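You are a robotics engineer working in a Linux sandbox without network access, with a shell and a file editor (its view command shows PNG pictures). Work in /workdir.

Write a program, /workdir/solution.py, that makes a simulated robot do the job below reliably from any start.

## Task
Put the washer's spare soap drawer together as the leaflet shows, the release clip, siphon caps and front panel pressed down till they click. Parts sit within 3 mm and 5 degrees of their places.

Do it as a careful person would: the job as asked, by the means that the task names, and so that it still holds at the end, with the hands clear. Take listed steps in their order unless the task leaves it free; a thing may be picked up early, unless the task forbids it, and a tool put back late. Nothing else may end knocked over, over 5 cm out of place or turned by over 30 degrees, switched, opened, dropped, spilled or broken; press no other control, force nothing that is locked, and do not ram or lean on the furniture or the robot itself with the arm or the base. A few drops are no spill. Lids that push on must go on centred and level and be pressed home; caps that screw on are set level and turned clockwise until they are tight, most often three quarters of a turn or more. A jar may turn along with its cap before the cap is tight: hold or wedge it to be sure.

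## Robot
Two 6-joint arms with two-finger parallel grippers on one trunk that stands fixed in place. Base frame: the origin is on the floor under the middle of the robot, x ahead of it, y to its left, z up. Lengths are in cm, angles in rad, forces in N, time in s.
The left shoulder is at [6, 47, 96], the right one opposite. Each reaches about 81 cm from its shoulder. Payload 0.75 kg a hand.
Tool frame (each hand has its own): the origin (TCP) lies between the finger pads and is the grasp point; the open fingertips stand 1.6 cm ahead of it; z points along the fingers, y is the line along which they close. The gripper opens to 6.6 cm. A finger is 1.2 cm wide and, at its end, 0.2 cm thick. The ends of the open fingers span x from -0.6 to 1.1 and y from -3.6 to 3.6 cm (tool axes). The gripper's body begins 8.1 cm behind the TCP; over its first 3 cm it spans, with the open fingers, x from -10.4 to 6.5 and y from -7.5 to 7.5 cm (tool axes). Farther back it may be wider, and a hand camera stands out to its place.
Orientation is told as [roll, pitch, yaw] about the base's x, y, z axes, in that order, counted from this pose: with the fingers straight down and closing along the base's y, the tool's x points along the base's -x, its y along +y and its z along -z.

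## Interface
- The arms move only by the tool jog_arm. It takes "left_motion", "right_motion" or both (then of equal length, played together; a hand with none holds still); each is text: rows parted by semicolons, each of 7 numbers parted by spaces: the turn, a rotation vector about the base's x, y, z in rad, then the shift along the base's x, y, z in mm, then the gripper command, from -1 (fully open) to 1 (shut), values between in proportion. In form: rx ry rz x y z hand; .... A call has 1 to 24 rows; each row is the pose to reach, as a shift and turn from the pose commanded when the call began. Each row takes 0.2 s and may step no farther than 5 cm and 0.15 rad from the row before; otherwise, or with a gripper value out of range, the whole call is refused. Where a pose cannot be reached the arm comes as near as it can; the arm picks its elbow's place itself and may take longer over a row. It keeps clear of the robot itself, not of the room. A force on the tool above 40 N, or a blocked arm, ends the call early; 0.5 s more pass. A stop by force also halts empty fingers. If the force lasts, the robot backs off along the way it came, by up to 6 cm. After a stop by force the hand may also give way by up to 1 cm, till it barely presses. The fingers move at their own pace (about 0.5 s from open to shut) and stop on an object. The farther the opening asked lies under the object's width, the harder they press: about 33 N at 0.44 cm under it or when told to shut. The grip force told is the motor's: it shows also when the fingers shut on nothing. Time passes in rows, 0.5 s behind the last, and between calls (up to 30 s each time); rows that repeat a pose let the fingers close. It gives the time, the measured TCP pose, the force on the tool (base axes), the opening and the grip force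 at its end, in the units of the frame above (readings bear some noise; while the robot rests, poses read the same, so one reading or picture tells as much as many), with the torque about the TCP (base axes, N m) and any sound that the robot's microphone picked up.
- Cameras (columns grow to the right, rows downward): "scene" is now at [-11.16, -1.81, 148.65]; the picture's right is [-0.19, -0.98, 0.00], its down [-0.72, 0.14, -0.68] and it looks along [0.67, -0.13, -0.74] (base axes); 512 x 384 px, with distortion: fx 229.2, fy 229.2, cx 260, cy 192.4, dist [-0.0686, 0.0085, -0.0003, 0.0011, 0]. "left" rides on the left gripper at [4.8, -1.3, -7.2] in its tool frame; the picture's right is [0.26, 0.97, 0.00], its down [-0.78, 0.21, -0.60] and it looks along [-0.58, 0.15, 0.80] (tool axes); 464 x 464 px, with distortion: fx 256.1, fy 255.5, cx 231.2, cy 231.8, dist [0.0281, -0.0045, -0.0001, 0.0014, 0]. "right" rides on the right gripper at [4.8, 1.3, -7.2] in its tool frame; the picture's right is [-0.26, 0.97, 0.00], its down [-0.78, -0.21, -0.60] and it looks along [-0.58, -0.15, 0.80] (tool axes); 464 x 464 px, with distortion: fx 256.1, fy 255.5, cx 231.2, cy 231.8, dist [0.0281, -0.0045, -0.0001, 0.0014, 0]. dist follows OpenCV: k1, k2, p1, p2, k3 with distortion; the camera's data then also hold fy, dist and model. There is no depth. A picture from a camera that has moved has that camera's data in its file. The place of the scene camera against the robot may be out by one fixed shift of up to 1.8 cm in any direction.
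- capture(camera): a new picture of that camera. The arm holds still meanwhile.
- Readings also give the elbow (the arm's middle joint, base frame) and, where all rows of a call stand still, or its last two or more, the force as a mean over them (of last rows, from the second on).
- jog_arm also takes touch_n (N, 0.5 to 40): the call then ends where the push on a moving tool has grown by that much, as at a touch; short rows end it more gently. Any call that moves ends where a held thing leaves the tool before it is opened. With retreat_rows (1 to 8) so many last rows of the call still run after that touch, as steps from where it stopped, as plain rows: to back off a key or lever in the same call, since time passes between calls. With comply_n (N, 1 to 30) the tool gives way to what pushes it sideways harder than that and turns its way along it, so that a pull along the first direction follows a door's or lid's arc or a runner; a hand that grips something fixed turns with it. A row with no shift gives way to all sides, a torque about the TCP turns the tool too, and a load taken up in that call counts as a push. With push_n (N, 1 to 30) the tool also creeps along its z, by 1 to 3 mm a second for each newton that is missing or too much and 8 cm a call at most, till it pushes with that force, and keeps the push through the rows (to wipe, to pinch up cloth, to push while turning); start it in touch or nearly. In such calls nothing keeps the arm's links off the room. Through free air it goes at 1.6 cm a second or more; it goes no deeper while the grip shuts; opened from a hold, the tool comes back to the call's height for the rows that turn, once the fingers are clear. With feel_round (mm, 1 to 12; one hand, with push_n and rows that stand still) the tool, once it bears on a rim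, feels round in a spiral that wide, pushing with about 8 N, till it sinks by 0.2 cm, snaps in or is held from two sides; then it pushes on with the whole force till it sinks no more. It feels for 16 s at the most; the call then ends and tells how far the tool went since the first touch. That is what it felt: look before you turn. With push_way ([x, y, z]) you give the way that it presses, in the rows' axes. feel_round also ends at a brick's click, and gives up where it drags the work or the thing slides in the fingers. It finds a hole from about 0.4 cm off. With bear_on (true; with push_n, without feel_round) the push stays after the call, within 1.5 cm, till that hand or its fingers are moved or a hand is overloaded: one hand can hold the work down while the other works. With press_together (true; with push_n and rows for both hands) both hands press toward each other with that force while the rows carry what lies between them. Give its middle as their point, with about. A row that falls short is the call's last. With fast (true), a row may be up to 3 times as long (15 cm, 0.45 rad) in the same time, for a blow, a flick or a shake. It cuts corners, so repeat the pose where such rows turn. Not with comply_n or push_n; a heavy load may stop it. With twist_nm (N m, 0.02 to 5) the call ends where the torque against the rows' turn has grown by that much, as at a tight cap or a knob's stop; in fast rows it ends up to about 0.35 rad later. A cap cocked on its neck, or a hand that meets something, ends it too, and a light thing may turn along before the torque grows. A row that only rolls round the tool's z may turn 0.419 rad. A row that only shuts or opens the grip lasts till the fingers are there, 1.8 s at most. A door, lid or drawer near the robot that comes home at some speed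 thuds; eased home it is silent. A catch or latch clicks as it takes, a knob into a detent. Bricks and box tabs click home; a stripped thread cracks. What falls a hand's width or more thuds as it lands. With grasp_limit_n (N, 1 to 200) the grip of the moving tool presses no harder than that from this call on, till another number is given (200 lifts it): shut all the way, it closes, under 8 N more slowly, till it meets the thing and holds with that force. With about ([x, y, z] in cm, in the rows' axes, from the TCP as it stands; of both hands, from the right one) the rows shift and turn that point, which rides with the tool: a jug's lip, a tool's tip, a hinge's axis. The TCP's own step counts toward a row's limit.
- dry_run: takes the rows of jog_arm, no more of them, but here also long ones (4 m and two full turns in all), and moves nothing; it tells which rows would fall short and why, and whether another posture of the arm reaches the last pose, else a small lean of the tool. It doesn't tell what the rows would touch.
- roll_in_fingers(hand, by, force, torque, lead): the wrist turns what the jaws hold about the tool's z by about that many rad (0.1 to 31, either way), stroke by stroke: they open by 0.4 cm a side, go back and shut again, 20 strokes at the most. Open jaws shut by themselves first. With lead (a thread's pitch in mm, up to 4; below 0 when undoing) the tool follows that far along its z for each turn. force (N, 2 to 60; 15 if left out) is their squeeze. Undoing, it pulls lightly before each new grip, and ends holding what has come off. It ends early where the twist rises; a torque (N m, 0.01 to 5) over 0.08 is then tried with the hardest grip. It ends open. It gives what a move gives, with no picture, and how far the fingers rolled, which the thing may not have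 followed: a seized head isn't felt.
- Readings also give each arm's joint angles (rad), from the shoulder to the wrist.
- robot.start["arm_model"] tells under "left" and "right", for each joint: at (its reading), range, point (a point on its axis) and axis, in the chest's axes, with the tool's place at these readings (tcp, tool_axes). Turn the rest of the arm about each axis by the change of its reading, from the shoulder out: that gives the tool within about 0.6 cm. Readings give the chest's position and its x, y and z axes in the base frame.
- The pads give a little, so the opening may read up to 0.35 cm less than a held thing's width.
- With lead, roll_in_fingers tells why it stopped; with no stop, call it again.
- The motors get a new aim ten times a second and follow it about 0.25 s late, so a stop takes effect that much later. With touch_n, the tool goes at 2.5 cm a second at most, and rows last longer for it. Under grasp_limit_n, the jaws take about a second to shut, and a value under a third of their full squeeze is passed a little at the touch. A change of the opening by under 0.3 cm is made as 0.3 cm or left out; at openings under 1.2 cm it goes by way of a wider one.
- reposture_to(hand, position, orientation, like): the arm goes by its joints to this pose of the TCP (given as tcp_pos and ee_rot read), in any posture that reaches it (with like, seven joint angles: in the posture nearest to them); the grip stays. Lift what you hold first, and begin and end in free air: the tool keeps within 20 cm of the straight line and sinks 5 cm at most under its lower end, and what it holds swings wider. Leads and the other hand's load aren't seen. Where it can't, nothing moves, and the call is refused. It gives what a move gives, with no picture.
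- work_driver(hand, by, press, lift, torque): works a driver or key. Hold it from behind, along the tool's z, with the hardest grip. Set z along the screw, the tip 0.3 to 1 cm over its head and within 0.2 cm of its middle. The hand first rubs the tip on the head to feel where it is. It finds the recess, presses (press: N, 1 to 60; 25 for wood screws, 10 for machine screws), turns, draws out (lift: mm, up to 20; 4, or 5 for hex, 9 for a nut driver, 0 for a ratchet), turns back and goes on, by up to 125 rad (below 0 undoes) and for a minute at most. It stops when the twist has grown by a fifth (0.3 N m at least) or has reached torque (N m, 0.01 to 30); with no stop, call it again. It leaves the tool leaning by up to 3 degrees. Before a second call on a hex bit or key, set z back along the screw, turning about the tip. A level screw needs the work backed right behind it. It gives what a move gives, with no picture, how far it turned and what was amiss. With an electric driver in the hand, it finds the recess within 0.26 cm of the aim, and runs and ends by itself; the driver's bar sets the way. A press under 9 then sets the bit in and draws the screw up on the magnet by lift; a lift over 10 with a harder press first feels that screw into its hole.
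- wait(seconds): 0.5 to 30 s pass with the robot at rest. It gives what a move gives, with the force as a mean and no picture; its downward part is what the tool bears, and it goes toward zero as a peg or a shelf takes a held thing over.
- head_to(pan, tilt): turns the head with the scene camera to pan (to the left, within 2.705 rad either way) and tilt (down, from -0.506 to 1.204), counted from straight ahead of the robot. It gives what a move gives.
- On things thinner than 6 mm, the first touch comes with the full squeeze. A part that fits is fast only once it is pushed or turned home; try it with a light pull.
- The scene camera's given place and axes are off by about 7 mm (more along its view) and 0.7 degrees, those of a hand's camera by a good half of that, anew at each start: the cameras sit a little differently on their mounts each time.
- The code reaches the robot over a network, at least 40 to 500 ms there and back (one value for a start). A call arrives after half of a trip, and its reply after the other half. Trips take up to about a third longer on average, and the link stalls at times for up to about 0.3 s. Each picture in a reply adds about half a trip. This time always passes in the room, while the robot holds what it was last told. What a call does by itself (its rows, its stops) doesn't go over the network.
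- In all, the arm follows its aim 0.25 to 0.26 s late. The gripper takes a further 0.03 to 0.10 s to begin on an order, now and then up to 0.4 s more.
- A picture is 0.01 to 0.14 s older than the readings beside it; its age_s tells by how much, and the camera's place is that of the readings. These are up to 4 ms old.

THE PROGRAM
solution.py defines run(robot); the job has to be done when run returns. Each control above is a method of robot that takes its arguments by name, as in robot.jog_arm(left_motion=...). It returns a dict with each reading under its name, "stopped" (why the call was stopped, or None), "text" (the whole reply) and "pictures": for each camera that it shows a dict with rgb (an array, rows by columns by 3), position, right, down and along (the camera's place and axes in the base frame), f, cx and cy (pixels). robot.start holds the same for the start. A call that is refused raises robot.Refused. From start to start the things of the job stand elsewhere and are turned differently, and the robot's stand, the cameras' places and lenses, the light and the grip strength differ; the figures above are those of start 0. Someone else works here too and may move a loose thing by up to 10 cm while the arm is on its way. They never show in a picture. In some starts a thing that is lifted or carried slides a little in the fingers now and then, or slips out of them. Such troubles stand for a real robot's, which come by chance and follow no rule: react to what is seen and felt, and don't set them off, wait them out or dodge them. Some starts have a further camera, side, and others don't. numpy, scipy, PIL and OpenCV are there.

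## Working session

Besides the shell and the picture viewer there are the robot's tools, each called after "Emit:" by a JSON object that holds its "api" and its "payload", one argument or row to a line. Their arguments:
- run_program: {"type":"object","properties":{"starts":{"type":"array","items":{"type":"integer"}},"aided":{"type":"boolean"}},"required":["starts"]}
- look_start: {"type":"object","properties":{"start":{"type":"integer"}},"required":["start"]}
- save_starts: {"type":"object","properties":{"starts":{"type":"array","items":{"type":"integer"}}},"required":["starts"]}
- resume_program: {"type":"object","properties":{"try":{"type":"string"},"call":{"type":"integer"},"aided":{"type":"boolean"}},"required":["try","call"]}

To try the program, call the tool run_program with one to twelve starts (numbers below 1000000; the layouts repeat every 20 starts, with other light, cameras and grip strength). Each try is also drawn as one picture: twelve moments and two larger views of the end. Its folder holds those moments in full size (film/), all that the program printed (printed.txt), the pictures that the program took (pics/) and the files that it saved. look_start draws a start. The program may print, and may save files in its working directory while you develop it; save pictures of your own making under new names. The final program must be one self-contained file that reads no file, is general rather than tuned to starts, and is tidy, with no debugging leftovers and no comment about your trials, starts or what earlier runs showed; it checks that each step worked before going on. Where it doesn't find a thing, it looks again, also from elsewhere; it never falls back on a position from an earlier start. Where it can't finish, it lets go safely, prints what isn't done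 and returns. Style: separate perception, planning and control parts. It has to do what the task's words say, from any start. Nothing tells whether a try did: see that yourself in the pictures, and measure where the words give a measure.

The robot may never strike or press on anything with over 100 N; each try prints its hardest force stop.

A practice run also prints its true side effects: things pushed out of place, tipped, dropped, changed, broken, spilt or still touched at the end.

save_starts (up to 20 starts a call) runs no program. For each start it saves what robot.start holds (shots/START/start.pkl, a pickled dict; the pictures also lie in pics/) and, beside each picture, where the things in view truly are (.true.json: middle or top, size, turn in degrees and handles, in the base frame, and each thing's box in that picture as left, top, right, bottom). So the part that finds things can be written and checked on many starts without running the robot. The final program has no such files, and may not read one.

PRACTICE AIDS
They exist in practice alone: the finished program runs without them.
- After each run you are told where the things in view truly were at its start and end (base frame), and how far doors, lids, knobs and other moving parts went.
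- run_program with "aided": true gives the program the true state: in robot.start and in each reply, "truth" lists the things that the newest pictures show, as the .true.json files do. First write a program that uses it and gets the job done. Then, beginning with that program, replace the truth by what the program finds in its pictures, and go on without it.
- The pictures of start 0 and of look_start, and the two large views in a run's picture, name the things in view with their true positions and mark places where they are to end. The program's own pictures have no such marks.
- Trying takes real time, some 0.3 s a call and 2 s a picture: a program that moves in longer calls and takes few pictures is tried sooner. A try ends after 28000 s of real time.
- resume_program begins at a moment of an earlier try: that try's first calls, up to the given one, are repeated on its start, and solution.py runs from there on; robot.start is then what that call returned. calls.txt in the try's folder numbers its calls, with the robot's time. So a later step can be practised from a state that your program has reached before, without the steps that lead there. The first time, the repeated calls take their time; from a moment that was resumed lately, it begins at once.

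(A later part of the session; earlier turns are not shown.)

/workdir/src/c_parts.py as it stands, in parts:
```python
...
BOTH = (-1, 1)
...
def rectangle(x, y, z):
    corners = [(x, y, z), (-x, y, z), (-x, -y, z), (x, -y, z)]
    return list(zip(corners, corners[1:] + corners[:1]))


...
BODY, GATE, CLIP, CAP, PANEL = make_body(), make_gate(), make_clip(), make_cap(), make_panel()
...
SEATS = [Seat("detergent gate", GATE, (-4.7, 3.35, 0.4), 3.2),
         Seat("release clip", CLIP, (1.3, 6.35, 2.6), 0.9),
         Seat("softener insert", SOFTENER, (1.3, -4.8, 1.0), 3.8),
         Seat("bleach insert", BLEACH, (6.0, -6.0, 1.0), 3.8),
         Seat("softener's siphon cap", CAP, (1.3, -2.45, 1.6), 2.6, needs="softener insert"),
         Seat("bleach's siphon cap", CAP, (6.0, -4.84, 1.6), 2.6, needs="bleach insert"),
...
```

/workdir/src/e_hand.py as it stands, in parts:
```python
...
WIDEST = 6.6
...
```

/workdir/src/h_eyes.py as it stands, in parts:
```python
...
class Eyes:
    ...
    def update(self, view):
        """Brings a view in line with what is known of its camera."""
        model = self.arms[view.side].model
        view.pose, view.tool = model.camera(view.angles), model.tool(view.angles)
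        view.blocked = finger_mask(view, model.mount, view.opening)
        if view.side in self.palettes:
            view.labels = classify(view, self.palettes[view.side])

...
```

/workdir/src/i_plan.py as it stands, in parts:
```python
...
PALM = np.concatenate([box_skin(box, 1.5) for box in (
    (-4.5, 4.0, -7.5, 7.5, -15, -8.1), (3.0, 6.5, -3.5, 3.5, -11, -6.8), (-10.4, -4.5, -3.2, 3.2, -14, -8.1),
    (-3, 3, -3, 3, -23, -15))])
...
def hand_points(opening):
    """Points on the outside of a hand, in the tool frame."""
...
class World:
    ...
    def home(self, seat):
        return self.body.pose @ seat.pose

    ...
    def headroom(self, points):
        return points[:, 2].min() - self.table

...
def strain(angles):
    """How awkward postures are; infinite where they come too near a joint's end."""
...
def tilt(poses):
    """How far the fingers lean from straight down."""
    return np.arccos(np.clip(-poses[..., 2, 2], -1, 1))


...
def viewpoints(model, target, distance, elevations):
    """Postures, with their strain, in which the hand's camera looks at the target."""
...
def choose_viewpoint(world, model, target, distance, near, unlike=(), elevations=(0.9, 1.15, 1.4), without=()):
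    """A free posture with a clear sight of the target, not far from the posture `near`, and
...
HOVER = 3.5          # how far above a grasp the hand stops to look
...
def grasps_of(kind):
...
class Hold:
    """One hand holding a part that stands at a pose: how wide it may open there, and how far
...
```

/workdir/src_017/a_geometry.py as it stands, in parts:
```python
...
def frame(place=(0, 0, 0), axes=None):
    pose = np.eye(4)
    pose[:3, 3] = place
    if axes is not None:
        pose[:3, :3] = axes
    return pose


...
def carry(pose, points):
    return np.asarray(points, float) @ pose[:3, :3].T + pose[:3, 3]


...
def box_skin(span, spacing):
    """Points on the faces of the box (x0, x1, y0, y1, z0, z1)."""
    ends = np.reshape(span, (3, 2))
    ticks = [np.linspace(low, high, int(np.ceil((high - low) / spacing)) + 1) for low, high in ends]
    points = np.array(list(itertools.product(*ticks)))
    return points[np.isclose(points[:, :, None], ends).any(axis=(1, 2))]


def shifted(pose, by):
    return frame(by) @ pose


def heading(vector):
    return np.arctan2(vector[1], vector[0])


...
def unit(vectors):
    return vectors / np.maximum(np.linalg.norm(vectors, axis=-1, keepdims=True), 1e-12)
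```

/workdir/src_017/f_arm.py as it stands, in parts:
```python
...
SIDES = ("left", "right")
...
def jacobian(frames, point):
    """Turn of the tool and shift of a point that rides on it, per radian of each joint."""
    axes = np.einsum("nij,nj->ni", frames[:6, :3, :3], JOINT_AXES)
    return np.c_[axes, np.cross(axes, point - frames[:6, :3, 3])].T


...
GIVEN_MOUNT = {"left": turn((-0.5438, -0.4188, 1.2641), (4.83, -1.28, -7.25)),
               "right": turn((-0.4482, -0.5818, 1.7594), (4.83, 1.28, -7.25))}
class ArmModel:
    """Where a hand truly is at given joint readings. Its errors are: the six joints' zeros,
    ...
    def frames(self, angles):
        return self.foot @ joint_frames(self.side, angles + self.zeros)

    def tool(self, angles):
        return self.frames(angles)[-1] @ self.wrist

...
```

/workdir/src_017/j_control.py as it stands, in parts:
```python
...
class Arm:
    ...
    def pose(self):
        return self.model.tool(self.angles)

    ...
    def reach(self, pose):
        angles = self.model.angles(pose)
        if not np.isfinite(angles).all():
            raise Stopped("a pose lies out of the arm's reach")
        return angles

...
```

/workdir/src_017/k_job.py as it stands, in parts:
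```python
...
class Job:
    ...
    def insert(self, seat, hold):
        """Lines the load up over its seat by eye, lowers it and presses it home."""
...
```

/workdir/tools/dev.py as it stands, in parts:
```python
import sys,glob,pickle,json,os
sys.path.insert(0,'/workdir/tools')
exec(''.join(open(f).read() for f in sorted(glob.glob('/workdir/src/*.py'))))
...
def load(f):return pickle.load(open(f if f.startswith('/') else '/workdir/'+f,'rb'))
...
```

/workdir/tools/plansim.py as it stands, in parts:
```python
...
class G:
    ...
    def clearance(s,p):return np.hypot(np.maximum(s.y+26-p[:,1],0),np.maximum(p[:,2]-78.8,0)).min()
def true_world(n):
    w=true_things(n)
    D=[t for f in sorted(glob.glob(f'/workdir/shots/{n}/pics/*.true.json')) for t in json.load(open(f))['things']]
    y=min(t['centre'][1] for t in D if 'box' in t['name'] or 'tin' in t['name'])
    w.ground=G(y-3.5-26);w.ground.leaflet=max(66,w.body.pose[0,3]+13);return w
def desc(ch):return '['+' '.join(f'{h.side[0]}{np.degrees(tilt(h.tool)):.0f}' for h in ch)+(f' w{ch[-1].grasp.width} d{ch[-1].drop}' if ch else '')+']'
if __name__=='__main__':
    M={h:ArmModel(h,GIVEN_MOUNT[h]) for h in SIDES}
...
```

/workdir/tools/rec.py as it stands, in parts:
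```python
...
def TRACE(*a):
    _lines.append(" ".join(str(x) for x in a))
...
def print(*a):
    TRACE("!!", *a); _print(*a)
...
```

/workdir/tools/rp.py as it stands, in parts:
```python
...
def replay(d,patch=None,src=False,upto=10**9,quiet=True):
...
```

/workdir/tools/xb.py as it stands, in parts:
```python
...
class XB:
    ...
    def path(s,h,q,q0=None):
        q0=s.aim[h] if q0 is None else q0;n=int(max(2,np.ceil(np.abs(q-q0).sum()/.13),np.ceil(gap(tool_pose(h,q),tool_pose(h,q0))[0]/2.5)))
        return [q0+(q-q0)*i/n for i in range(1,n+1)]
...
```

View /workdir/v/a.png

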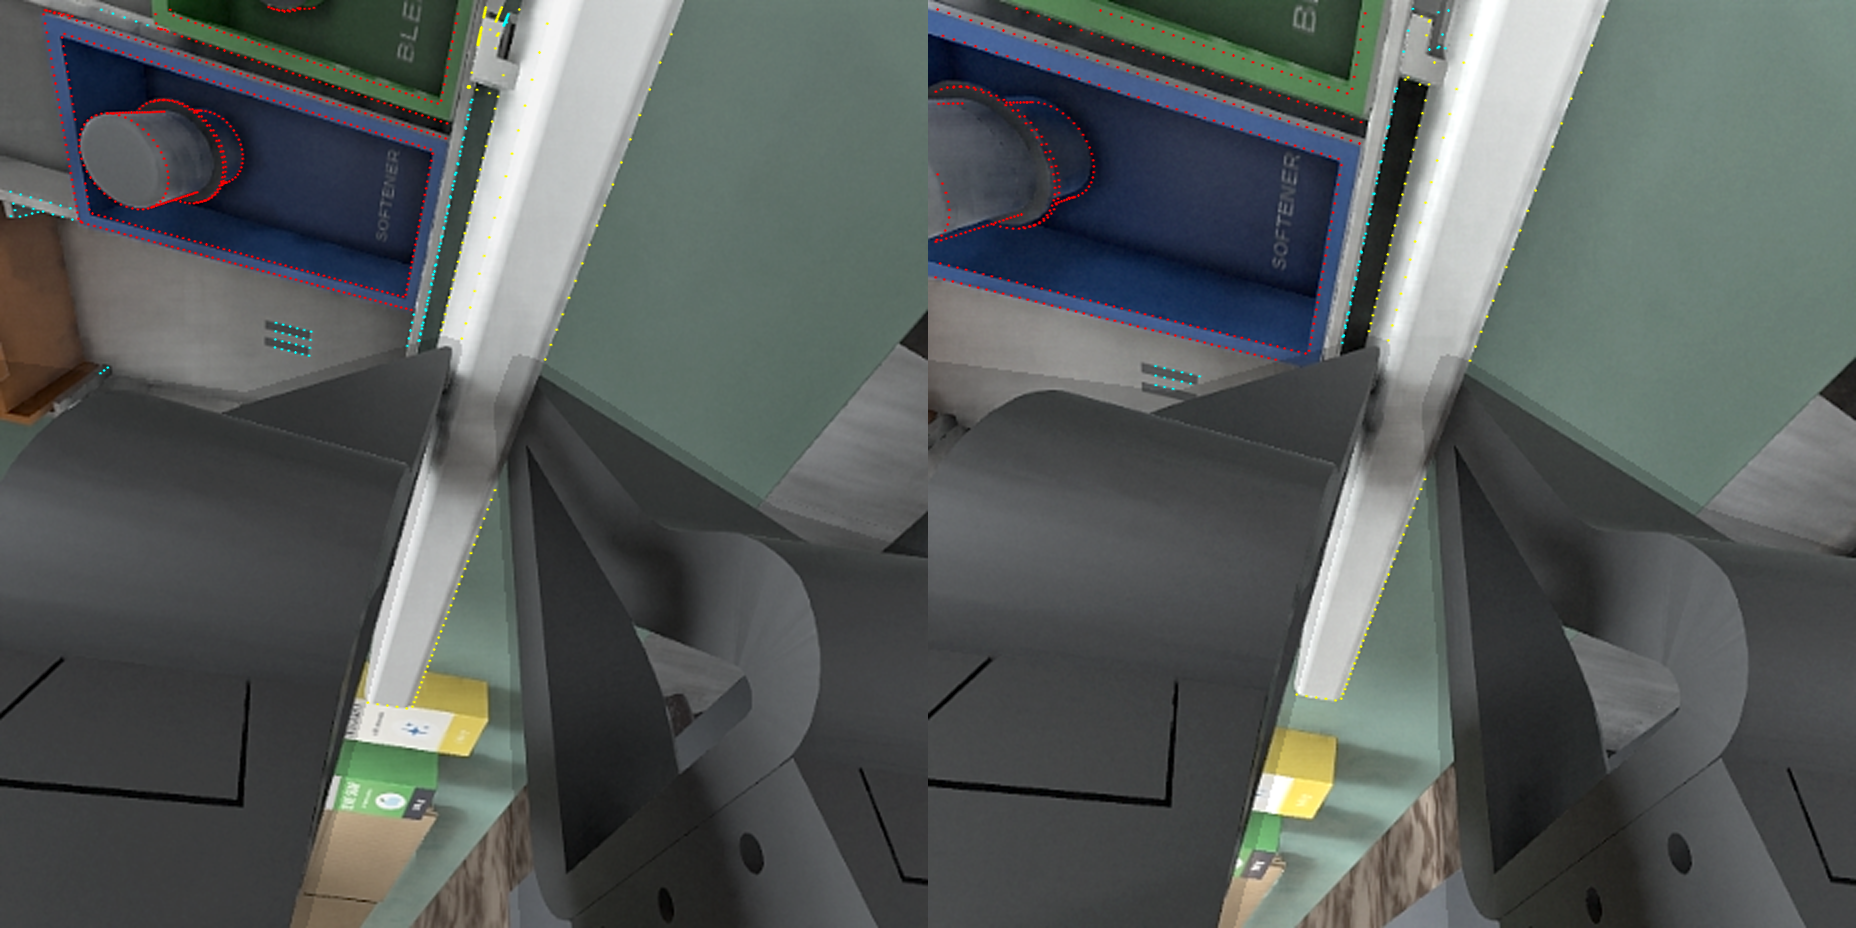

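```bash
cd /workdir; for n in 3 16; do awk '/^front panel/{p=1} p' runs/017_start$n/trace.txt | grep -v "pic\|held\|body" | cut -c1-120 | awk '/miss/{m=1} /down|grasp|front panel \[/{m=0} m' | head -60; echo; done
```

```text
  miss [0.2  0.02 7.18] 0.5
  miss [-0.05 -0.07  5.27] 0.2
  miss [0.03 0.03 5.11] 0.3
    [ 0.05 -0.01  4.61] 0.13 [ 1.2 -1.2  6.6]
    [ 0.14 -0.14  4.57] 0.59 [-0.4  0.4 12.4]
  miss [ 0.15 -0.1   4.73] 0.8
  blocked
  miss [ 0.03 -0.03  5.13] 0.2
    [ 0.04 -0.05  4.64] 0.14 [ 1.7 -0.5  4.9]
    [ 0.1  -0.13  4.59] 0.59 [ 2.6 -3.2 14.3]
  miss [ 0.1  -0.15  4.72] 0.5
  blocked
  miss [0.02 0.01 5.11] 0.2
    [-0.05  0.08  4.48] 0.02 [ 0.1 -0.6  1.5]
    [-0.02 -0.01  3.98] 0.02 [ 0.2 -2.2  1.7]
    [ 0.02 -0.04  3.5 ] 0.04 [ 0.2 -1.3  3. ]
    [ 0.01 -0.06  3.07] 0.11 [ 1.1 -0.3  3.1]
    [ 0.08 -0.07  2.5 ] 0.04 [ 1.7 -1.1  3. ]
    [ 0.02 -0.01  1.99] 0.03 [ 0.6 -1.   1.7]
    [ 0.03 -0.02  1.49] 0.03 [ 0.9 -1.4  2.4]
    [-0.   -0.01  0.97] 0.01 [ 1.5 -1.1  3. ]
    [-0.01  0.05  0.4 ] 0 [0.  0.6 2.3]
    [ 0.04 -0.04  0.1 ] 0.1 [ 1.2 -1.4  2.3]
    [ 0.04 -0.02  0.05] 0.17 [ 2.8 -2.6  4. ]
    [-0.04  0.    0.8 ] 0.16 [0.5 0.2 2.2]
    [ 0.01 -0.03  0.29] 0.15 [ 1.5 -1.7  2.3]
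    [ 0.06 -0.03  0.06] 0.21 [-1.6  1.6  4.8]
  miss [-0.07  0.04  7.03] 0.7
  miss [ 0.02 -0.05  5.25] 0.2
    [-0.03  0.02  4.58] 0 [ 1.  -1.3  2.1]
    [-0.01  0.    4.09] 0.01 [ 0.3 -0.5  1.9]
    [-0.04  0.04  3.67] 0.09 [ 1.5 -2.3  3.2]
    [-0.09  0.06  3.05] 0 [-1.3  1.4  1.7]
    [-0.06 -0.    2.59] 0.04 [-0.4  1.   1.8]
    [-0.   -0.06  2.17] 0.12 [-0.4  0.   2.6]
    [ 0.   -0.09  1.67] 0.12 [ 1.2 -1.   1.4]
    [-0.02 -0.08  1.17] 0.12 [ 1.5 -1.5  2.3]
    [-0.09  0.15  0.53] 0 [-1.7  1.3  2.8]
    [-0.06  0.12  0.1 ] 0.08 [-1.3  1.1  2.6]
    [-0.02  0.09  0.08] 0.17 [-1.9  4.   6. ]
  miss [ 0.04 -0.05  0.18] 0.2
# 464 jog_arm snap None False
  press 14 [ 0.02 -0.02 -0.14] [-4.5  4.1 17.7] 0.682
  clicked True drop 0.0
  seating [(np.float64(-0.03), np.float64(0.82), 173), (np.float64(-0.03), np.float64(0.82), 173)]
  seating [-0.03 -0.01 -0.03] 0.5

  miss [-0.19  0.18  7.07] 0.7
    [ 0.02 -0.06  0.98] 0.02 [ 0.2 -1.1  2.7]
    [ 0.09 -0.08  0.63] 0.17 [ 2.2 -1.  11. ]
    [ 0.16 -0.15  0.64] 0.68 [-2.7  0.8 16.4]
  miss [0.1  0.01 7.16] 0.2
  miss [-0.08 -0.24  4.98] 0.5
  miss [ 0.15 -0.03  5.24] 0.4
  miss [-0.01  0.04  5.16] 0.5
    [ 0.04 -0.08  4.64] 0.12 [ 0.7 -1.6  5.8]
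    [ 0.15 -0.21  4.6 ] 0.59 [ 0.6 -0.7 11. ]
  miss [ 0.06 -0.07  4.75] 0.7
  blocked
  miss [0.04 0.01 5.25] 0.7
    [ 0.11 -0.02  4.76] 0.15 [-1.7  2.5  5.5]
    [ 0.09 -0.18  4.67] 0.56 [-1.3  1.1 12.6]
  miss [ 0.09 -0.05  4.81] 0.8
  blocked
  miss [0.03 0.04 5.18] 0.3
    [0.06 0.03 4.44] 0 [ 0.2 -1.9  1.7]
    [ 0.09 -0.04  4.38] 0.44 [ 0.4 -1.8 10.8]
    [ 0.21 -0.2   4.35] 0.91 [-1.9  1.2 15.7]
  miss [0.02 0.03 4.45] 0.5
  blocked
!! front panel: the front panel does not go in
    [-0.05 -0.05  0.78] 0 [-0.7  0.3  1.9]
    [-0.02 -0.09  0.44] 0.16 [ 0.8 -1.2  3.3]
    [ 0.05 -0.16  0.09] 0.25 [ 1.8 -1.5  3.9]
    [ 0.09 -0.16  0.07] 0.35 [ 3.  -5.1 10.3]
  miss [-0.36  0.12  7.09] 0.6
  miss [0.03 0.27 5.33] 0.8
  miss [0.08 0.12 5.24] 0.3
  miss [-0.08  0.05  5.05] 0.6
  miss [ 0.08 -0.1   4.96] 0.5
    [ 0.12 -0.15  4.6 ] 0.22 [ 2.3 -3.8  5.8]
    [ 0.08 -0.19  4.54] 0.66 [ 1.6 -1.7 14.3]
  miss [0.12 0.11 4.85] 0.6
  blocked
  miss [-0.06 -0.22  4.86] 0.8
  miss [0.02 0.24 5.37] 0.6
  miss [-0.05 -0.02  5.23] 0.5
    [ 0.04 -0.03  4.76] 0.19 [-0.4 -0.4  6.2]
    [ 0.15 -0.25  4.67] 0.61 [-0.1 -0.2 14.2]
  miss [ 0.1  -0.25  4.66] 0.7
  blocked
  miss [-0.01  0.13  5.16] 0.6
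  miss [-0.06  0.07  5.12] 0.3
  miss [0.05 0.01 5.12] 0.4
    [ 0.11 -0.04  4.6 ] 0.11 [ 1.3 -1.3  2.6]
    [ 0.2  -0.03  4.41] 0.42 [ 2.  -2.2 12. ]
    [ 0.29 -0.14  4.41] 0.93 [ 0.4 -0.2 15.8]
  miss [ 0.1  -0.12  4.63] 1.4
  blocked
!! front panel: the front panel does not go in
    [-0.01  0.02  1.01] 0 [ 1.7 -1.6  1.8]
    [-0.06 -0.06  0.36] 0 [-0.5  0.   1.7]
    [-0.07 -0.05  0.05] 0.05 [ 1.4 -0.8  2.3]
  miss [-0.18  0.16  7.07] 0.6
  miss [-0.05  0.07  5.13] 0.3
  miss [0.01 0.12 5.08] 0.2
  miss [0.03 0.02 5.19] 0.6
```

```bash
cd /workdir; cat > /tmp/t7.py <<'E'
import sys;sys.path.insert(0,'/workdir/tools')
from rp import *
def patch(ns):
    A=ns['Arm'];s0=A.settle;p0=A.play;st={}
    def settle(s,pose,point,tol,tries=6):
        st.update(on=True,t=ns['carry'](pose,point),p=point,L=[],g=s.reach(pose))
        r=s0(s,pose,point,tol,tries);st['on']=False
        if tol<0.1 and len(st['L'])>2:
            print(ns['fake'].i,s.side[0],st['g'],s.ways.astype(int),ns['job'].load.name[:6])
            for m,q in st['L']:print('     ',m,(q*1e3).round().astype(int))
        return r
    def play(s,aims):
        p0(s,aims)
        if st.get('on'):st['L'].append((ns['carry'](s.pose,st['p'])-st['t'],s.angles-st['g']))
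    A.settle=settle;A.play=play
ns=replay(sys.argv[1],patch)
E
python3 /tmp/t7.py 017_start16 | tail -120 | head -90
```

```text
      [-0.    0.08  0.07] [-1 -5  6  4 -3  0]
      [ 0.16 -0.1  -0.03] [ 2  6 -9 -1  3  4]
      [ 0.01 -0.1   0.02] [-2  3 -5  2  3 -7]
      [-0.05  0.1  -0.05] [-1 -3  7  3 -4 -3]
      [0.09 0.02 0.  ] [ 2  1 -2 -1  1  5]
490 l [-0.87  0.57  1.4  -0.03  1.16 -2.31] [ 1  1  1 -1 -1 -1] front 
      [-0.19  0.08  0.03] [ -1 -10  16  -1 -10   5]
      [ 0.06 -0.12  0.02] [-2  2 -5  2  0 -4]
      [0.07 0.05 0.06] [ 1  0 -1  1  2 -1]
      [-0.02 -0.11 -0.  ] [-2  2 -3  0  1  0]
      [ 0.01 -0.09  0.16] [-3  0 -5  3  5 -8]
      [ 0.02 -0.07 -0.08] [ 1  4 -4 -3  1  9]
494 l [-0.87  0.57  1.39 -0.03  1.17 -2.31] [ 1  1  1 -1 -1 -1] front 
      [-0.12 -0.11  0.1 ] [-2 -7  9 -3 -9  2]
      [0.08 0.07 0.03] [ 1  1 -2  2  3 -1]
      [-0.03  0.    0.02] [-2  0 -1  2  2 -2]
498 l [-0.87  0.57  1.4  -0.03  1.16 -2.31] [ 1  1  1 -1 -1 -1] front 
      [-0.01 -0.09  0.05] [-2 -4  5  1 -7 -2]
      [-0.05  0.01  0.09] [ 0 -1 -2 -1  5  4]
      [-0.   -0.04  0.07] [-1 -1  0  1  0  2]
510 l [-0.86  0.56  1.41 -0.04  1.15 -2.3 ] [ 1  1  1 -1 -1 -1] front 
      [-0.16  0.16 -0.05] [-2 -7 15  3 -8  4]
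      [ 0.09 -0.26  0.11] [ -2   4 -10   1   3   2]
      [ 0.12 -0.09  0.08] [ 1  1 -5 -1  2 -5]
      [-0.07  0.02  0.14] [-1 -2 -2  1  6 -1]
      [-0.02 -0.09 -0.05] [-2 -1  3  0 -6 -2]
      [-0.01  0.08 -0.04] [ 1 -1  3 -1 -1  4]
516 l [-0.86  0.56  1.42 -0.04  1.14 -2.31] [ 1  1  1 -1 -1 -1] front 
      [ 0.14 -0.05  0.19] [ 1 -3 -1  0 -2 -1]
      [-0.04  0.03  0.04] [ 0 -6  9  0 -7  2]
      [-0.12 -0.08 -0.06] [-3  4 -5  1  6  1]
      [ 0.03 -0.15  0.03] [-2  3 -6  1  2  2]
      [-0.01  0.03  0.01] [ 1 -4  6 -1 -5 -1]
523 l [-0.86  0.56  1.41 -0.04  1.15 -2.31] [ 1  1  1 -1 -1 -1] front 
      [-0.06  0.03  0.17] [-3 -6  4  5 -1  0]
      [ 0.07 -0.06 -0.02] [ 1  0  2 -2 -5 -2]
      [-0.08 -0.06  0.08] [-1 -3  3 -1 -2  1]
      [ 0.04  0.09 -0.05] [ 1 -2  5  1 -4  7]
      [-0.07 -0.06 -0.03] [-1  3 -3 -1  3  4]
      [ 0.06  0.   -0.04] [ 2  0  2 -1 -4  1]
563 l [-0.88  0.58  1.38 -0.    1.17 -2.33] [ 1  1  1 -1 -1 -1] front 
      [-0.03 -0.09 -0.02] [-3  0  0  3 -2  4]
      [ 0.03 -0.02  0.11] [ 1 -1 -2 -1  2  0]
      [-0.01  0.04 -0.08] [ 1 -2  7 -2 -7 -1]
569 l [-0.88  0.58  1.38 -0.01  1.17 -2.33] [ 1  1  1 -1 -1 -1] front 
      [-0.07 -0.13  0.21] [-4 -4  0  3  1 -2]
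      [ 0.07  0.14 -0.04] [ 2 -2  5  1 -4  7]
      [-0.02  0.11 -0.03] [ 2  0  1 -1  2  2]
      [ 0.05 -0.1  -0.06] [ 1  1  1 -3 -6  0]
      [ 0.04  0.02 -0.02] [ 1 -1  2  0 -3 -1]
582 l [-0.88  0.6   1.36 -0.01  1.2  -2.33] [ 1  1  1 -1 -1 -1] front 
      [ 0.04 -0.05  0.1 ] [-1 -3  1  3 -3  0]
      [-0.07 -0.07 -0.07] [-1  2  0 -2 -1  0]
      [-0.01  0.08  0.08] [ 1 -1 -1 -1  5  4]
      [-0.03  0.04  0.04] [-1 -4  7  1 -5 -3]
      [-0.12  0.06 -0.05] [-1 -2  5  0 -1  4]
      [ 0.01 -0.04 -0.04] [ 0  0  2 -2 -4 -1]
589 l [-0.88  0.6   1.35  0.    1.2  -2.34] [ 1  1  1 -1 -1 -1] front 
      [-0.1   0.06 -0.09] [ -1  -5  13   0 -10   2]
      [-0.08 -0.06  0.08] [-3 -1 -2  1  3 -4]
      [-0.06  0.02  0.03] [-1 -2  2  1  1  3]
      [ 0.03 -0.11 -0.02] [ 0  2 -2 -2 -2  5]
      [ 0.12 -0.01 -0.01] [ 1  4 -7  1  4  1]
      [-0.05  0.02  0.08] [ 0 -6  8  0 -6 -4]
595 l [-0.88  0.6   1.35  0.    1.21 -2.34] [ 1  1  1 -1 -1 -1] front 
      [-0.26 -0.1   0.08] [ -5 -10  16  -1 -13  -3]
      [ 0.11 -0.08  0.03] [ 0  4 -9  1  5  3]
      [ 0.09  0.02 -0.09] [ 1  0  3  1 -6  3]
      [ 0.07  0.05 -0.09] [ 1  4 -4  2  2  1]
      [ 0.03 -0.    0.  ] [-1  2 -4  3  4 -1]
602 l [-0.88  0.6   1.35  0.    1.19 -2.34] [ 1  1  1 -1 -1 -1] front 
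      [-0.06  0.09  0.07] [ 1 -6  9 -1 -5  7]
      [-0.07 -0.17  0.01] [-4  1 -1  2 -2 -4]
      [ 0.07 -0.   -0.02] [ 0  2 -3  2  1 -5]
      [-0.02  0.08 -0.14] [ 0  4 -1  2  2  3]
      [-0.09  0.08  0.02] [ 0 -6 11 -1 -7 -3]
      [ 0.07 -0.03  0.08] [ 2 -2  1 -3 -2  2]
663 l [-0.88  0.57  1.38 -0.01  1.19 -2.32] [ 1  1  1 -1 -1 -1] front 
      [-0.09 -0.07  0.17] [-5 -7  6  4 -5  1]
      [0.05 0.04 0.04] [ 1  0 -2  1  3 -1]
      [-0.09  0.01 -0.01] [ 0 -3  6 -2 -5  1]
      [-0.07  0.09  0.03] [-1 -2  2  2  2 -1]
      [ 0.03 -0.13 -0.15] [ 1  6 -6 -4  0  1]
      [-0.08  0.05 -0.04] [ 1 -3  7 -3 -5  4]
670 l [-0.87  0.57  1.38 -0.01  1.2  -2.32] [ 1  1  1 -1 -1 -1] front 
      [0.05 0.12 0.02] [ 0 -5  8  5 -6  3]
      [-0.16  0.01 -0.03] [-1 -3  6 -2 -2 -1]
      [-0.05  0.   -0.13] [ 1  3  0 -3 -1  2]
      [ 0.01 -0.16  0.09] [-3  0 -4  2  0 -1]
      [0.14 0.05 0.08] [ 4 -1  0 -2  0  4]
```

```bash
cd /workdir; cat tools/sv.py | head -40; cat > /tmp/t8.py <<'E'
import sys;sys.argv=['x']
exec(open('/workdir/tools/plansim.py').read().split("if __name__")[0])
ims=[]
for n in range(20):
    w=true_world(n);im=np.full((300,440,3),255,np.uint8)
    P=lambda p:np.c_[220-4*p[:,1],330-4*p[:,0]].astype(np.int32)
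    for t,c in zip(w.things,[(0,0,0),(0,140,255),(0,0,255),(255,0,0),(0,160,0),(200,0,200),(200,0,200),(120,120,120)]):
        for u,v in P(carry(t.pose,t.kind.shape.points)):im[np.clip(v,0,299),np.clip(u,0,439)]=c
    for s in (47,-47):
        for r in (60,70):cv2.circle(im,(220-4*s,330-24),4*r,(200,200,200),1)
    cv2.putText(im,str(n),(5,20),0,.6,(0,0,0),1);cv2.rectangle(im,(0,0),(439,299),(0,0,0));ims.append(im[:,40:400])
cv2.imwrite('/workdir/v/a.png',np.vstack([np.hstack(ims[i:i+5]) for i in range(0,20,5)]))
E
python3 /tmp/t8.py
```

```text
exec(open('/workdir/tools/dev.py').read())
import time
KEY={'drawer body':'body','detergent gate':'gate','release clip':'clip','softener insert':'softener','bleach insert':'bleach','siphon cap':'siphon','front panel':'panel'}
def true_pose(t,kind):
    R=turn(Z*np.radians(t['yaw']))@turn(X*np.radians(t['tilt'])) if kind is not CAP else turn(Z*np.radians(t['yaw']))@turn(Y*np.radians(t['tilt']))@turn(Z*QUARTER)
    return shifted(kind.laid(R),(*t['centre'][:2],74))
def true_things(n):
    D={(t['name'],tuple(t['centre'])):t for f in sorted(glob.glob(f'/workdir/shots/{n}/pics/*.true.json')) for t in json.load(open(f))['things']};T=list(D.values())
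    w=World()
    for th in w.things:
        t=[t for t in T if KEY[th.name] in t['name']][0];T.remove(t);th.pose=true_pose(t,th.kind)
    return w
LAY=[0,1,2,3,4,6,8,9,11,15,17,18,19]
def survey_views(n):
    R=load(glob.glob(f'/workdir/runs/01[23]_start{n}/rec.pkl')[0]);S=R[0][2]
    pics={h:[o['pictures'][h] for nm,k,o in R if nm=='capture' and k['camera']==h] for h in SIDES};V=[];M={}
    for h in SIDES:
        f=find_mount([View(p) for p in pics[h][:4]],GIVEN_MOUNT[h]);M[h]=ArmModel(h,f.pose)
        off=np.array(S['pictures'][h]['position'])-(read_pose(h,S)@GIVEN_MOUNT[h])[:3,3]
        for p in pics[h]:
            v=View(p);v.side=h;v.angles=joint_angles(h,shifted(v.pose,-off)@inverse(GIVEN_MOUNT[h]));v.pose=M[h].camera(v.angles);v.blocked=finger_mask(v,f.pose,6.6);V.append(v)
    return V,M
def cal_views(n):
    R=load(glob.glob(f'/workdir/runs/01[23]_start{n}/rec.pkl')[0]);vs,ms,tb,B=load(f'/tmp/cal{n}.pkl');V=[]
    for o,(h,q,T) in zip([o for nm,k,o in R if nm=='capture'],vs):
        v=View(o['pictures'][h]);v.side=h;v.angles=q;v.pose=T;v.blocked=finger_mask(v,ms[h][0],6.6);V.append(v)
    w=true_things(n);G=B@inverse(w.body.pose)
    for t in w.things:t.pose=G@t.pose
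    w.table=tb
    return V,w,{h:ArmModel(h,*ms[h]) for h in ms}
```

View /workdir/v/a.png

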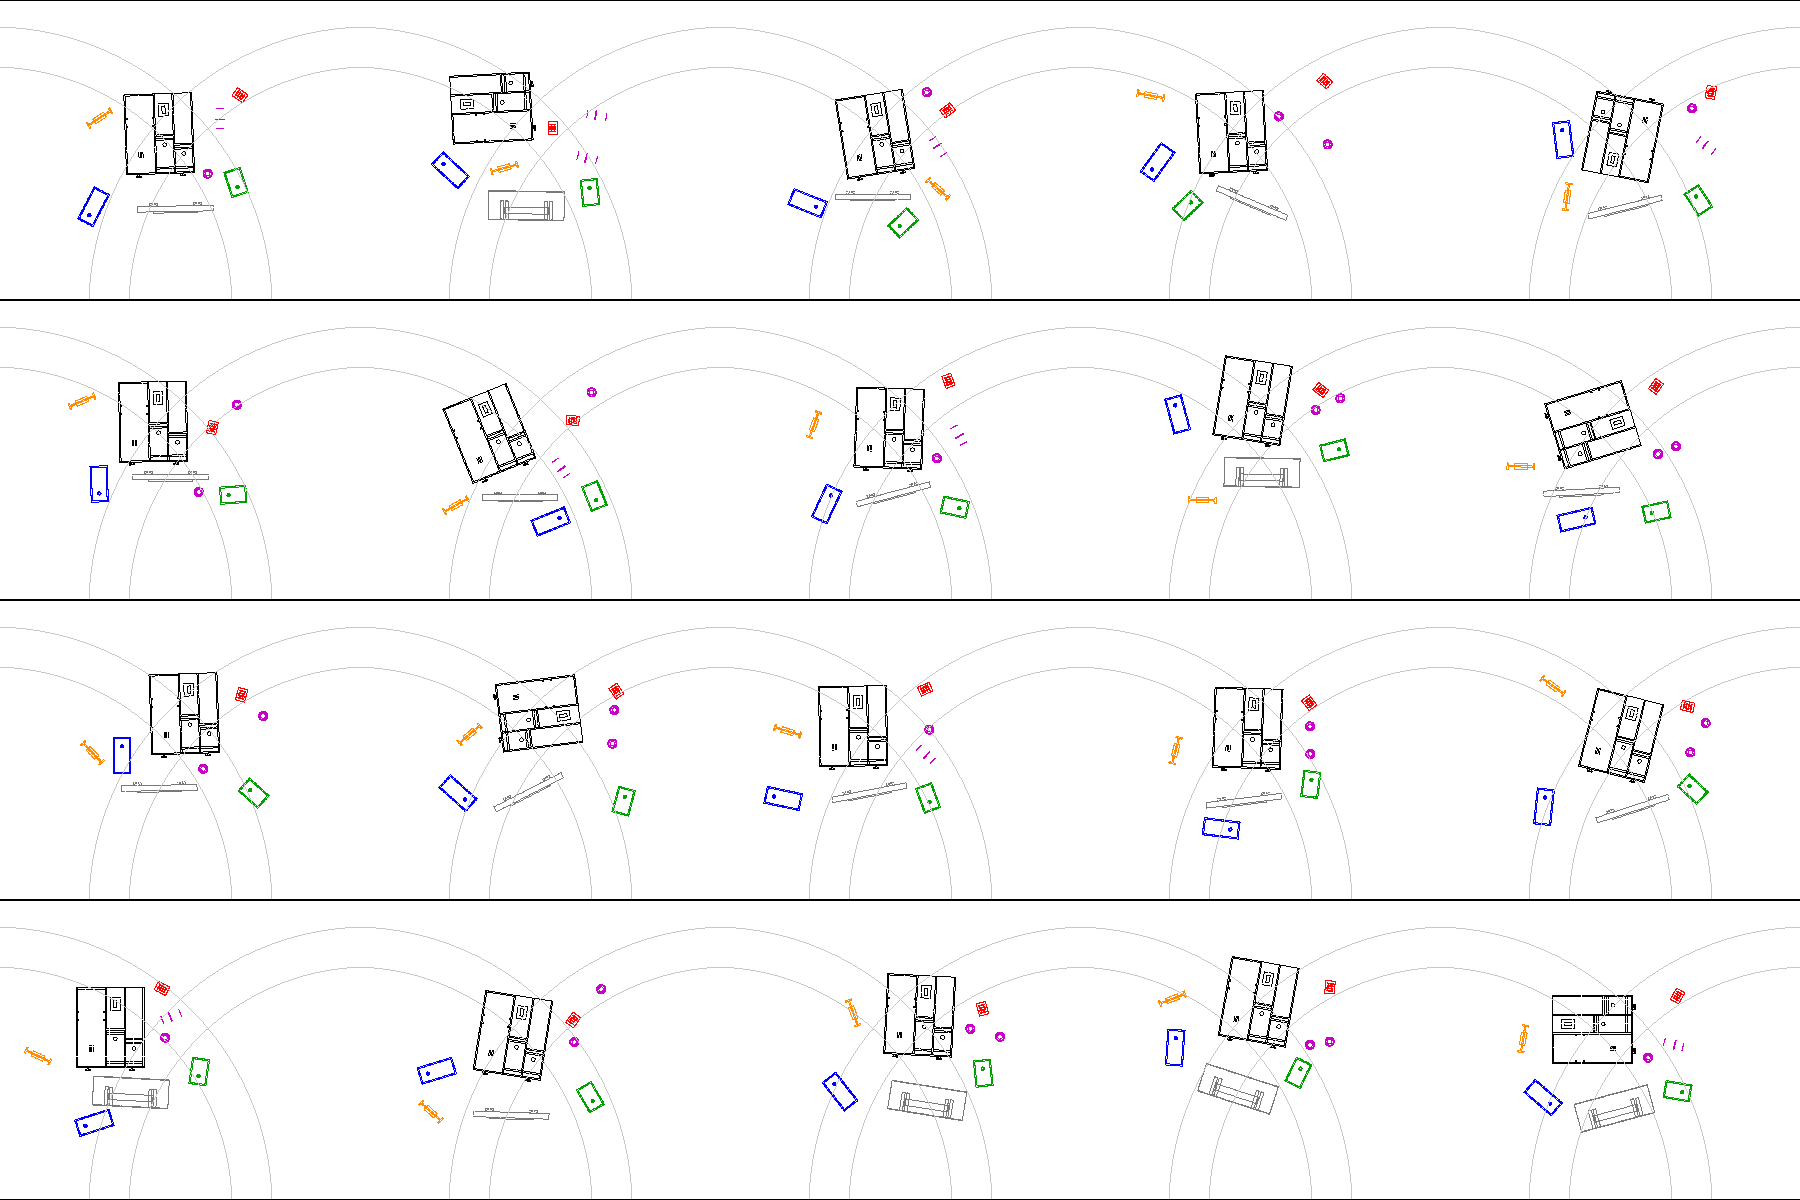

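```bash
cd /workdir; cat > tools/ed.py <<'E'
def sub(f,a,b,n=1):
    f='/workdir/src/'+[x for x in __import__('os').listdir('/workdir/src') if x.startswith(f+'_')][0]
    s=open(f).read();assert s.count(a)>=1,(f,a);assert n==0 or s.count(a)==n,(f,a,s.count(a));open(f,'w').write(s.replace(a,b))
E
python3 - <<'E'
import sys;sys.path.insert(0,'/workdir/tools')
from ed import sub
sub('a','from scipy import ndimage\n','from scipy import ndimage\nfrom scipy.spatial import ConvexHull\n')
sub('c','''        self.skin = box_skin(shape.span, 0.8)
''','''        self.skin = box_skin(shape.span, 0.8)
        self.ends = np.outer(BOTH, 0.6 * max(np.diag(shape.span[:, 1])[:2], key=sum))
''')
sub('c','''    aside: where the middle of their mouth lies; needs: the seat that must be filled first."""

    def __init__(self, name, kind, place, guided, aside=0 * X, needs=None):
        self.name, self.kind, self.pose = name, kind, frame(place)
        self.guided, self.aside, self.needs = guided, aside, needs
''','''    aside and play: where the middle of their mouth lies, and by how much it may be missed;
    needs: the seat that must be filled first."""

    def __init__(self, name, kind, place, guided, aside=0 * X, play=(0.07, 0.07, 0.3), needs=None):
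        self.name, self.kind, self.pose = name, kind, frame(place)
        self.guided, self.aside, self.play, self.needs = guided, aside, play, needs
''')
sub('c','4.8, aside=-0.08 * Y)]','4.8, aside=-0.08 * Y, play=(0.15, 0.055, 0.3))]')
sub('i','''def viewpoints(model, target, distance, elevations):
    """Postures, with their strain, in which the hand's camera looks at the target."""''','''def viewpoints(model, target, distance, elevations, sight):
    """Postures, with their strain, in which the hand's camera has the target along `sight`."""''')
sub('i','target - distance * cameras[:, :3, 2]','target - distance * cameras[:, :3, :3] @ unit(sight)')
sub('i','''def choose_viewpoint(world, model, target, distance, near, unlike=(), elevations=(0.9, 1.15, 1.4), without=()):
    """A free posture with a clear sight of the target, not far from the posture `near`, and
    looking otherwise than the camera poses `unlike`. None if there is none."""
    angles, cost = viewpoints(model, target, distance, elevations)
''','''def choose_viewpoint(world, model, points, target, distance, near, unlike=(), elevations=(0.9, 1.15, 1.4), sight=Z, without=()):
    """A posture that is free for the points that ride on the tool, has a clear sight of the
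    target, is not far from the posture `near`, and looks otherwise than the camera poses
    `unlike`. None if there is none."""
    angles, cost = viewpoints(model, target, distance, elevations, sight)
''')
sub('i','''        hand = carry(model.tool(angles[index]), hand_points(WIDEST))
        sight = np.linspace(target, cameras[index, :3, 3], 30)[3:]
        if world.headroom(hand) > 2 and world.clearance(hand) > 2 and (
                world.ground is None or world.clearance(sight, without) > 0.8):
''','''        hand = carry(model.tool(angles[index]), points)
        line = np.linspace(target, cameras[index, :3, 3], 30)[3:]
        if world.headroom(hand) > 2 and world.clearance(hand) > 2 and (
                world.ground is None or world.clearance(line, without) > 0.8):
''')
sub('i','''        twin, grasp = np.nonzero((tilt(tools) < 1.15) & (slant < 0.15 + (slant.min() if node == 0 else 0)))
''','''        lowest = (tools[..., 2, :3] @ HAND_CORNERS.T).min(axis=-1) + tools[..., 2, 3] - self.world.table
        twin, grasp = np.nonzero((tilt(tools) < 1.15) & (lowest > 0.15) & (slant < 0.15 + (slant.min() if node == 0 else 0)))
''')
sub('i','''def clearance_among(''','''HAND_CORNERS = hand_points(2.0)[ConvexHull(hand_points(2.0)).vertices]


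def clearance_among(''')
sub('j','''class Arm:''','''class Gauge:
    """Judges a pose of the tool by how far points that ride on it miss their places.
    play: the miss that is allowed along each of the axes."""

    def __init__(self, points, play, axes=np.eye(3)):
        self.points, self.scale = np.reshape(points, (-1, 3)), axes / play

    def misfit(self, pose, goal):
        return np.linalg.norm(carry(pose - goal, self.points) @ self.scale, axis=1).max()


class Arm:''')
sub('j','''    def settle(self, pose, point, tolerance, tries=6):
        """Brings a point that rides on the tool to where it is at this pose. Small steps stick,
        so each try backs all joints off and eases them in again. Returns the miss."""
        goal, target = self.reach(pose), carry(pose, point)
        moves = jacobian(self.model.frames(goal), target)[3:5]
''','''    def settle(self, pose, gauge):
        """Brings the tool to a pose, as closely as the gauge asks. Small steps stick, so each
        try backs all joints off and eases them in again."""
        goal = self.reach(pose)
        moves = jacobian(self.model.frames(goal), carry(pose, gauge.points.mean(axis=0)))[3:5]
''')
sub('j','''        for attempt in range(tries):
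            self.play([aim + share * back_off for share in (0.6, 1, 1, 0.5, 0.2, 0.07, 0, 0)])
            miss = carry(self.pose, point) - target
            if np.linalg.norm(miss * (1, 1, 0.4)) < tolerance:
                break
            aim = aim - (self.angles - goal) * (0.7 if attempt == 0 else 0.45)
        return miss
''','''        for attempt in range(14):
            self.play([aim + share * back_off for share in (0.6, 1, 1, 0.5, 0.2, 0.07, 0, 0)])
            if gauge.misfit(self.pose, pose) < 1 + 0.1 * max(0, attempt - 5):
                break
            aim = aim - (self.angles - goal) * max(0.2, 1 / (attempt + 1.4))
        TRACE("   settle", attempt + 1, round(gauge.misfit(self.pose, pose), 1))
''')
E
cat > /tmp/t9.py <<'E'
import sys;N=sys.argv[1:];sys.argv=['x']
exec(open('/workdir/tools/plansim.py').read().split("if __name__")[0])
M={h:ArmModel(h,GIVEN_MOUNT[h]) for h in SIDES}
w=true_world(15);p=w.parts[1];w.parts[0].pose=w.home(SEATS[0]);w.parts[0].seat=SEATS[0]
print(p.middle,np.degrees(heading(p.pose[:3,0])),w.ground.leaflet)
for tw in CLIP.twins:
  for g in grasps_of(CLIP):
    h=Hold('left',g,p.pose,tw)
    if tilt(h.tool)>1.3 or abs(h.tool[2,1])>.2:continue
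    for s in SIDES:
        q=M[s].angles(h.tool)
        if np.isfinite(q).all() and q[1]<1.22:
            hand=carry(h.tool,hand_points(round(g.width+1,2)))
            print(s[0],g.width,g.cost,round(57.3*tilt(h.tool)),q,M[s].angles(shifted(h.tool,HOVER*Z))[:3],'strain %.1f free %.2f head %.2f palm %.2f'%(strain(q),w.clearance(hand,[p]),w.headroom(hand),w.headroom(hand[:len(PALM)])))
E
python3 /tmp/t9.py
```

```text
[60.4   4.5  75.11] 152.0 66
l 3.2 0.2 30 [-0.69  1.18  0.67  0.14  0.79 -0.28] [-0.69  1.11  0.67] strain inf free 0.03 head 0.71 palm 5.26
l 3.2 0.2 40 [-0.7   1.06  0.98  0.33  0.44 -0.47] [-0.7   0.99  0.99] strain 0.2 free -0.11 head 0.69 palm 3.57
l 3.2 0.2 50 [-0.72  1.02  1.16  1.06  0.2  -1.2 ] [-0.72  0.95  1.18] strain inf free -0.14 head 0.69 palm 1.81
l 3.2 0.2 60 [-0.73  1.03  1.27  2.32  0.28 -2.46] [-0.73  0.95  1.3 ] strain 1.2 free -0.20 head 0.04 palm 0.04
l 3.2 0.2 70 [-0.73  1.08  1.32  2.66  0.52 -2.8 ] [-0.73  0.99  1.37] strain inf free -0.27 head -1.69 palm -1.69
l 3.2 0.9 30 [-0.69  1.17  0.67  0.14  0.79 -0.28] [-0.69  1.11  0.67] strain inf free 0.20 head 1.21 palm 5.76
l 3.2 0.9 40 [-0.7   1.05  0.98  0.33  0.44 -0.46] [-0.7   0.98  0.99] strain 0.2 free -0.11 head 1.19 palm 4.07
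l 3.2 0.9 50 [-0.72  1.01  1.16  1.03  0.2  -1.17] [-0.72  0.94  1.18] strain inf free -0.14 head 1.19 palm 2.31
l 3.2 0.9 60 [-0.73  1.02  1.27  2.3   0.28 -2.44] [-0.73  0.94  1.31] strain 1.2 free -0.20 head 0.54 palm 0.54
l 3.2 0.9 70 [-0.73  1.06  1.33  2.66  0.51 -2.8 ] [-0.73  0.97  1.37] strain inf free -0.27 head -1.19 palm -1.19
l 3.2 0.2 70 [-0.73  1.09  1.32  2.67  0.53  0.33] [-0.73  1.    1.37] strain inf free -0.32 head -5.44 palm -5.44
l 3.2 0.2 60 [-0.73  1.04  1.28  2.36  0.29  0.64] [-0.73  0.95  1.32] strain 1.2 free -0.43 head -3.17 palm -3.17
l 3.2 0.2 50 [-0.72  1.02  1.18  1.15  0.19  1.85] [-0.72  0.95  1.2 ] strain inf free -0.37 head -0.77 palm -0.77
l 3.2 0.2 40 [-0.71  1.05  1.01  0.35  0.41  2.65] [-0.71  0.98  1.03] strain 0.3 free -0.01 head 0.70 palm 1.70
l 3.2 0.2 30 [-0.7   1.15  0.73  0.15  0.75  2.85] [-0.7   1.09  0.74] strain inf free -0.12 head 0.72 palm 4.16
l 3.2 0.9 70 [-0.73  1.07  1.33  2.67  0.52  0.33] [-0.73  0.98  1.38] strain inf free -0.42 head -4.94 palm -4.94
l 3.2 0.9 60 [-0.73  1.03  1.29  2.34  0.29  0.66] [-0.73  0.94  1.32] strain 1.2 free -0.43 head -2.67 palm -2.67
l 3.2 0.9 50 [-0.72  1.01  1.18  1.11  0.19  1.89] [-0.72  0.93  1.21] strain inf free -0.37 head -0.27 palm -0.27
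l 3.2 0.9 40 [-0.71  1.04  1.01  0.35  0.42  2.65] [-0.71  0.97  1.03] strain 0.2 free -0.01 head 1.20 palm 2.20
l 3.2 0.9 30 [-0.7   1.14  0.73  0.15  0.76  2.85] [-0.7   1.08  0.73] strain inf free -0.05 head 1.22 palm 4.66
```

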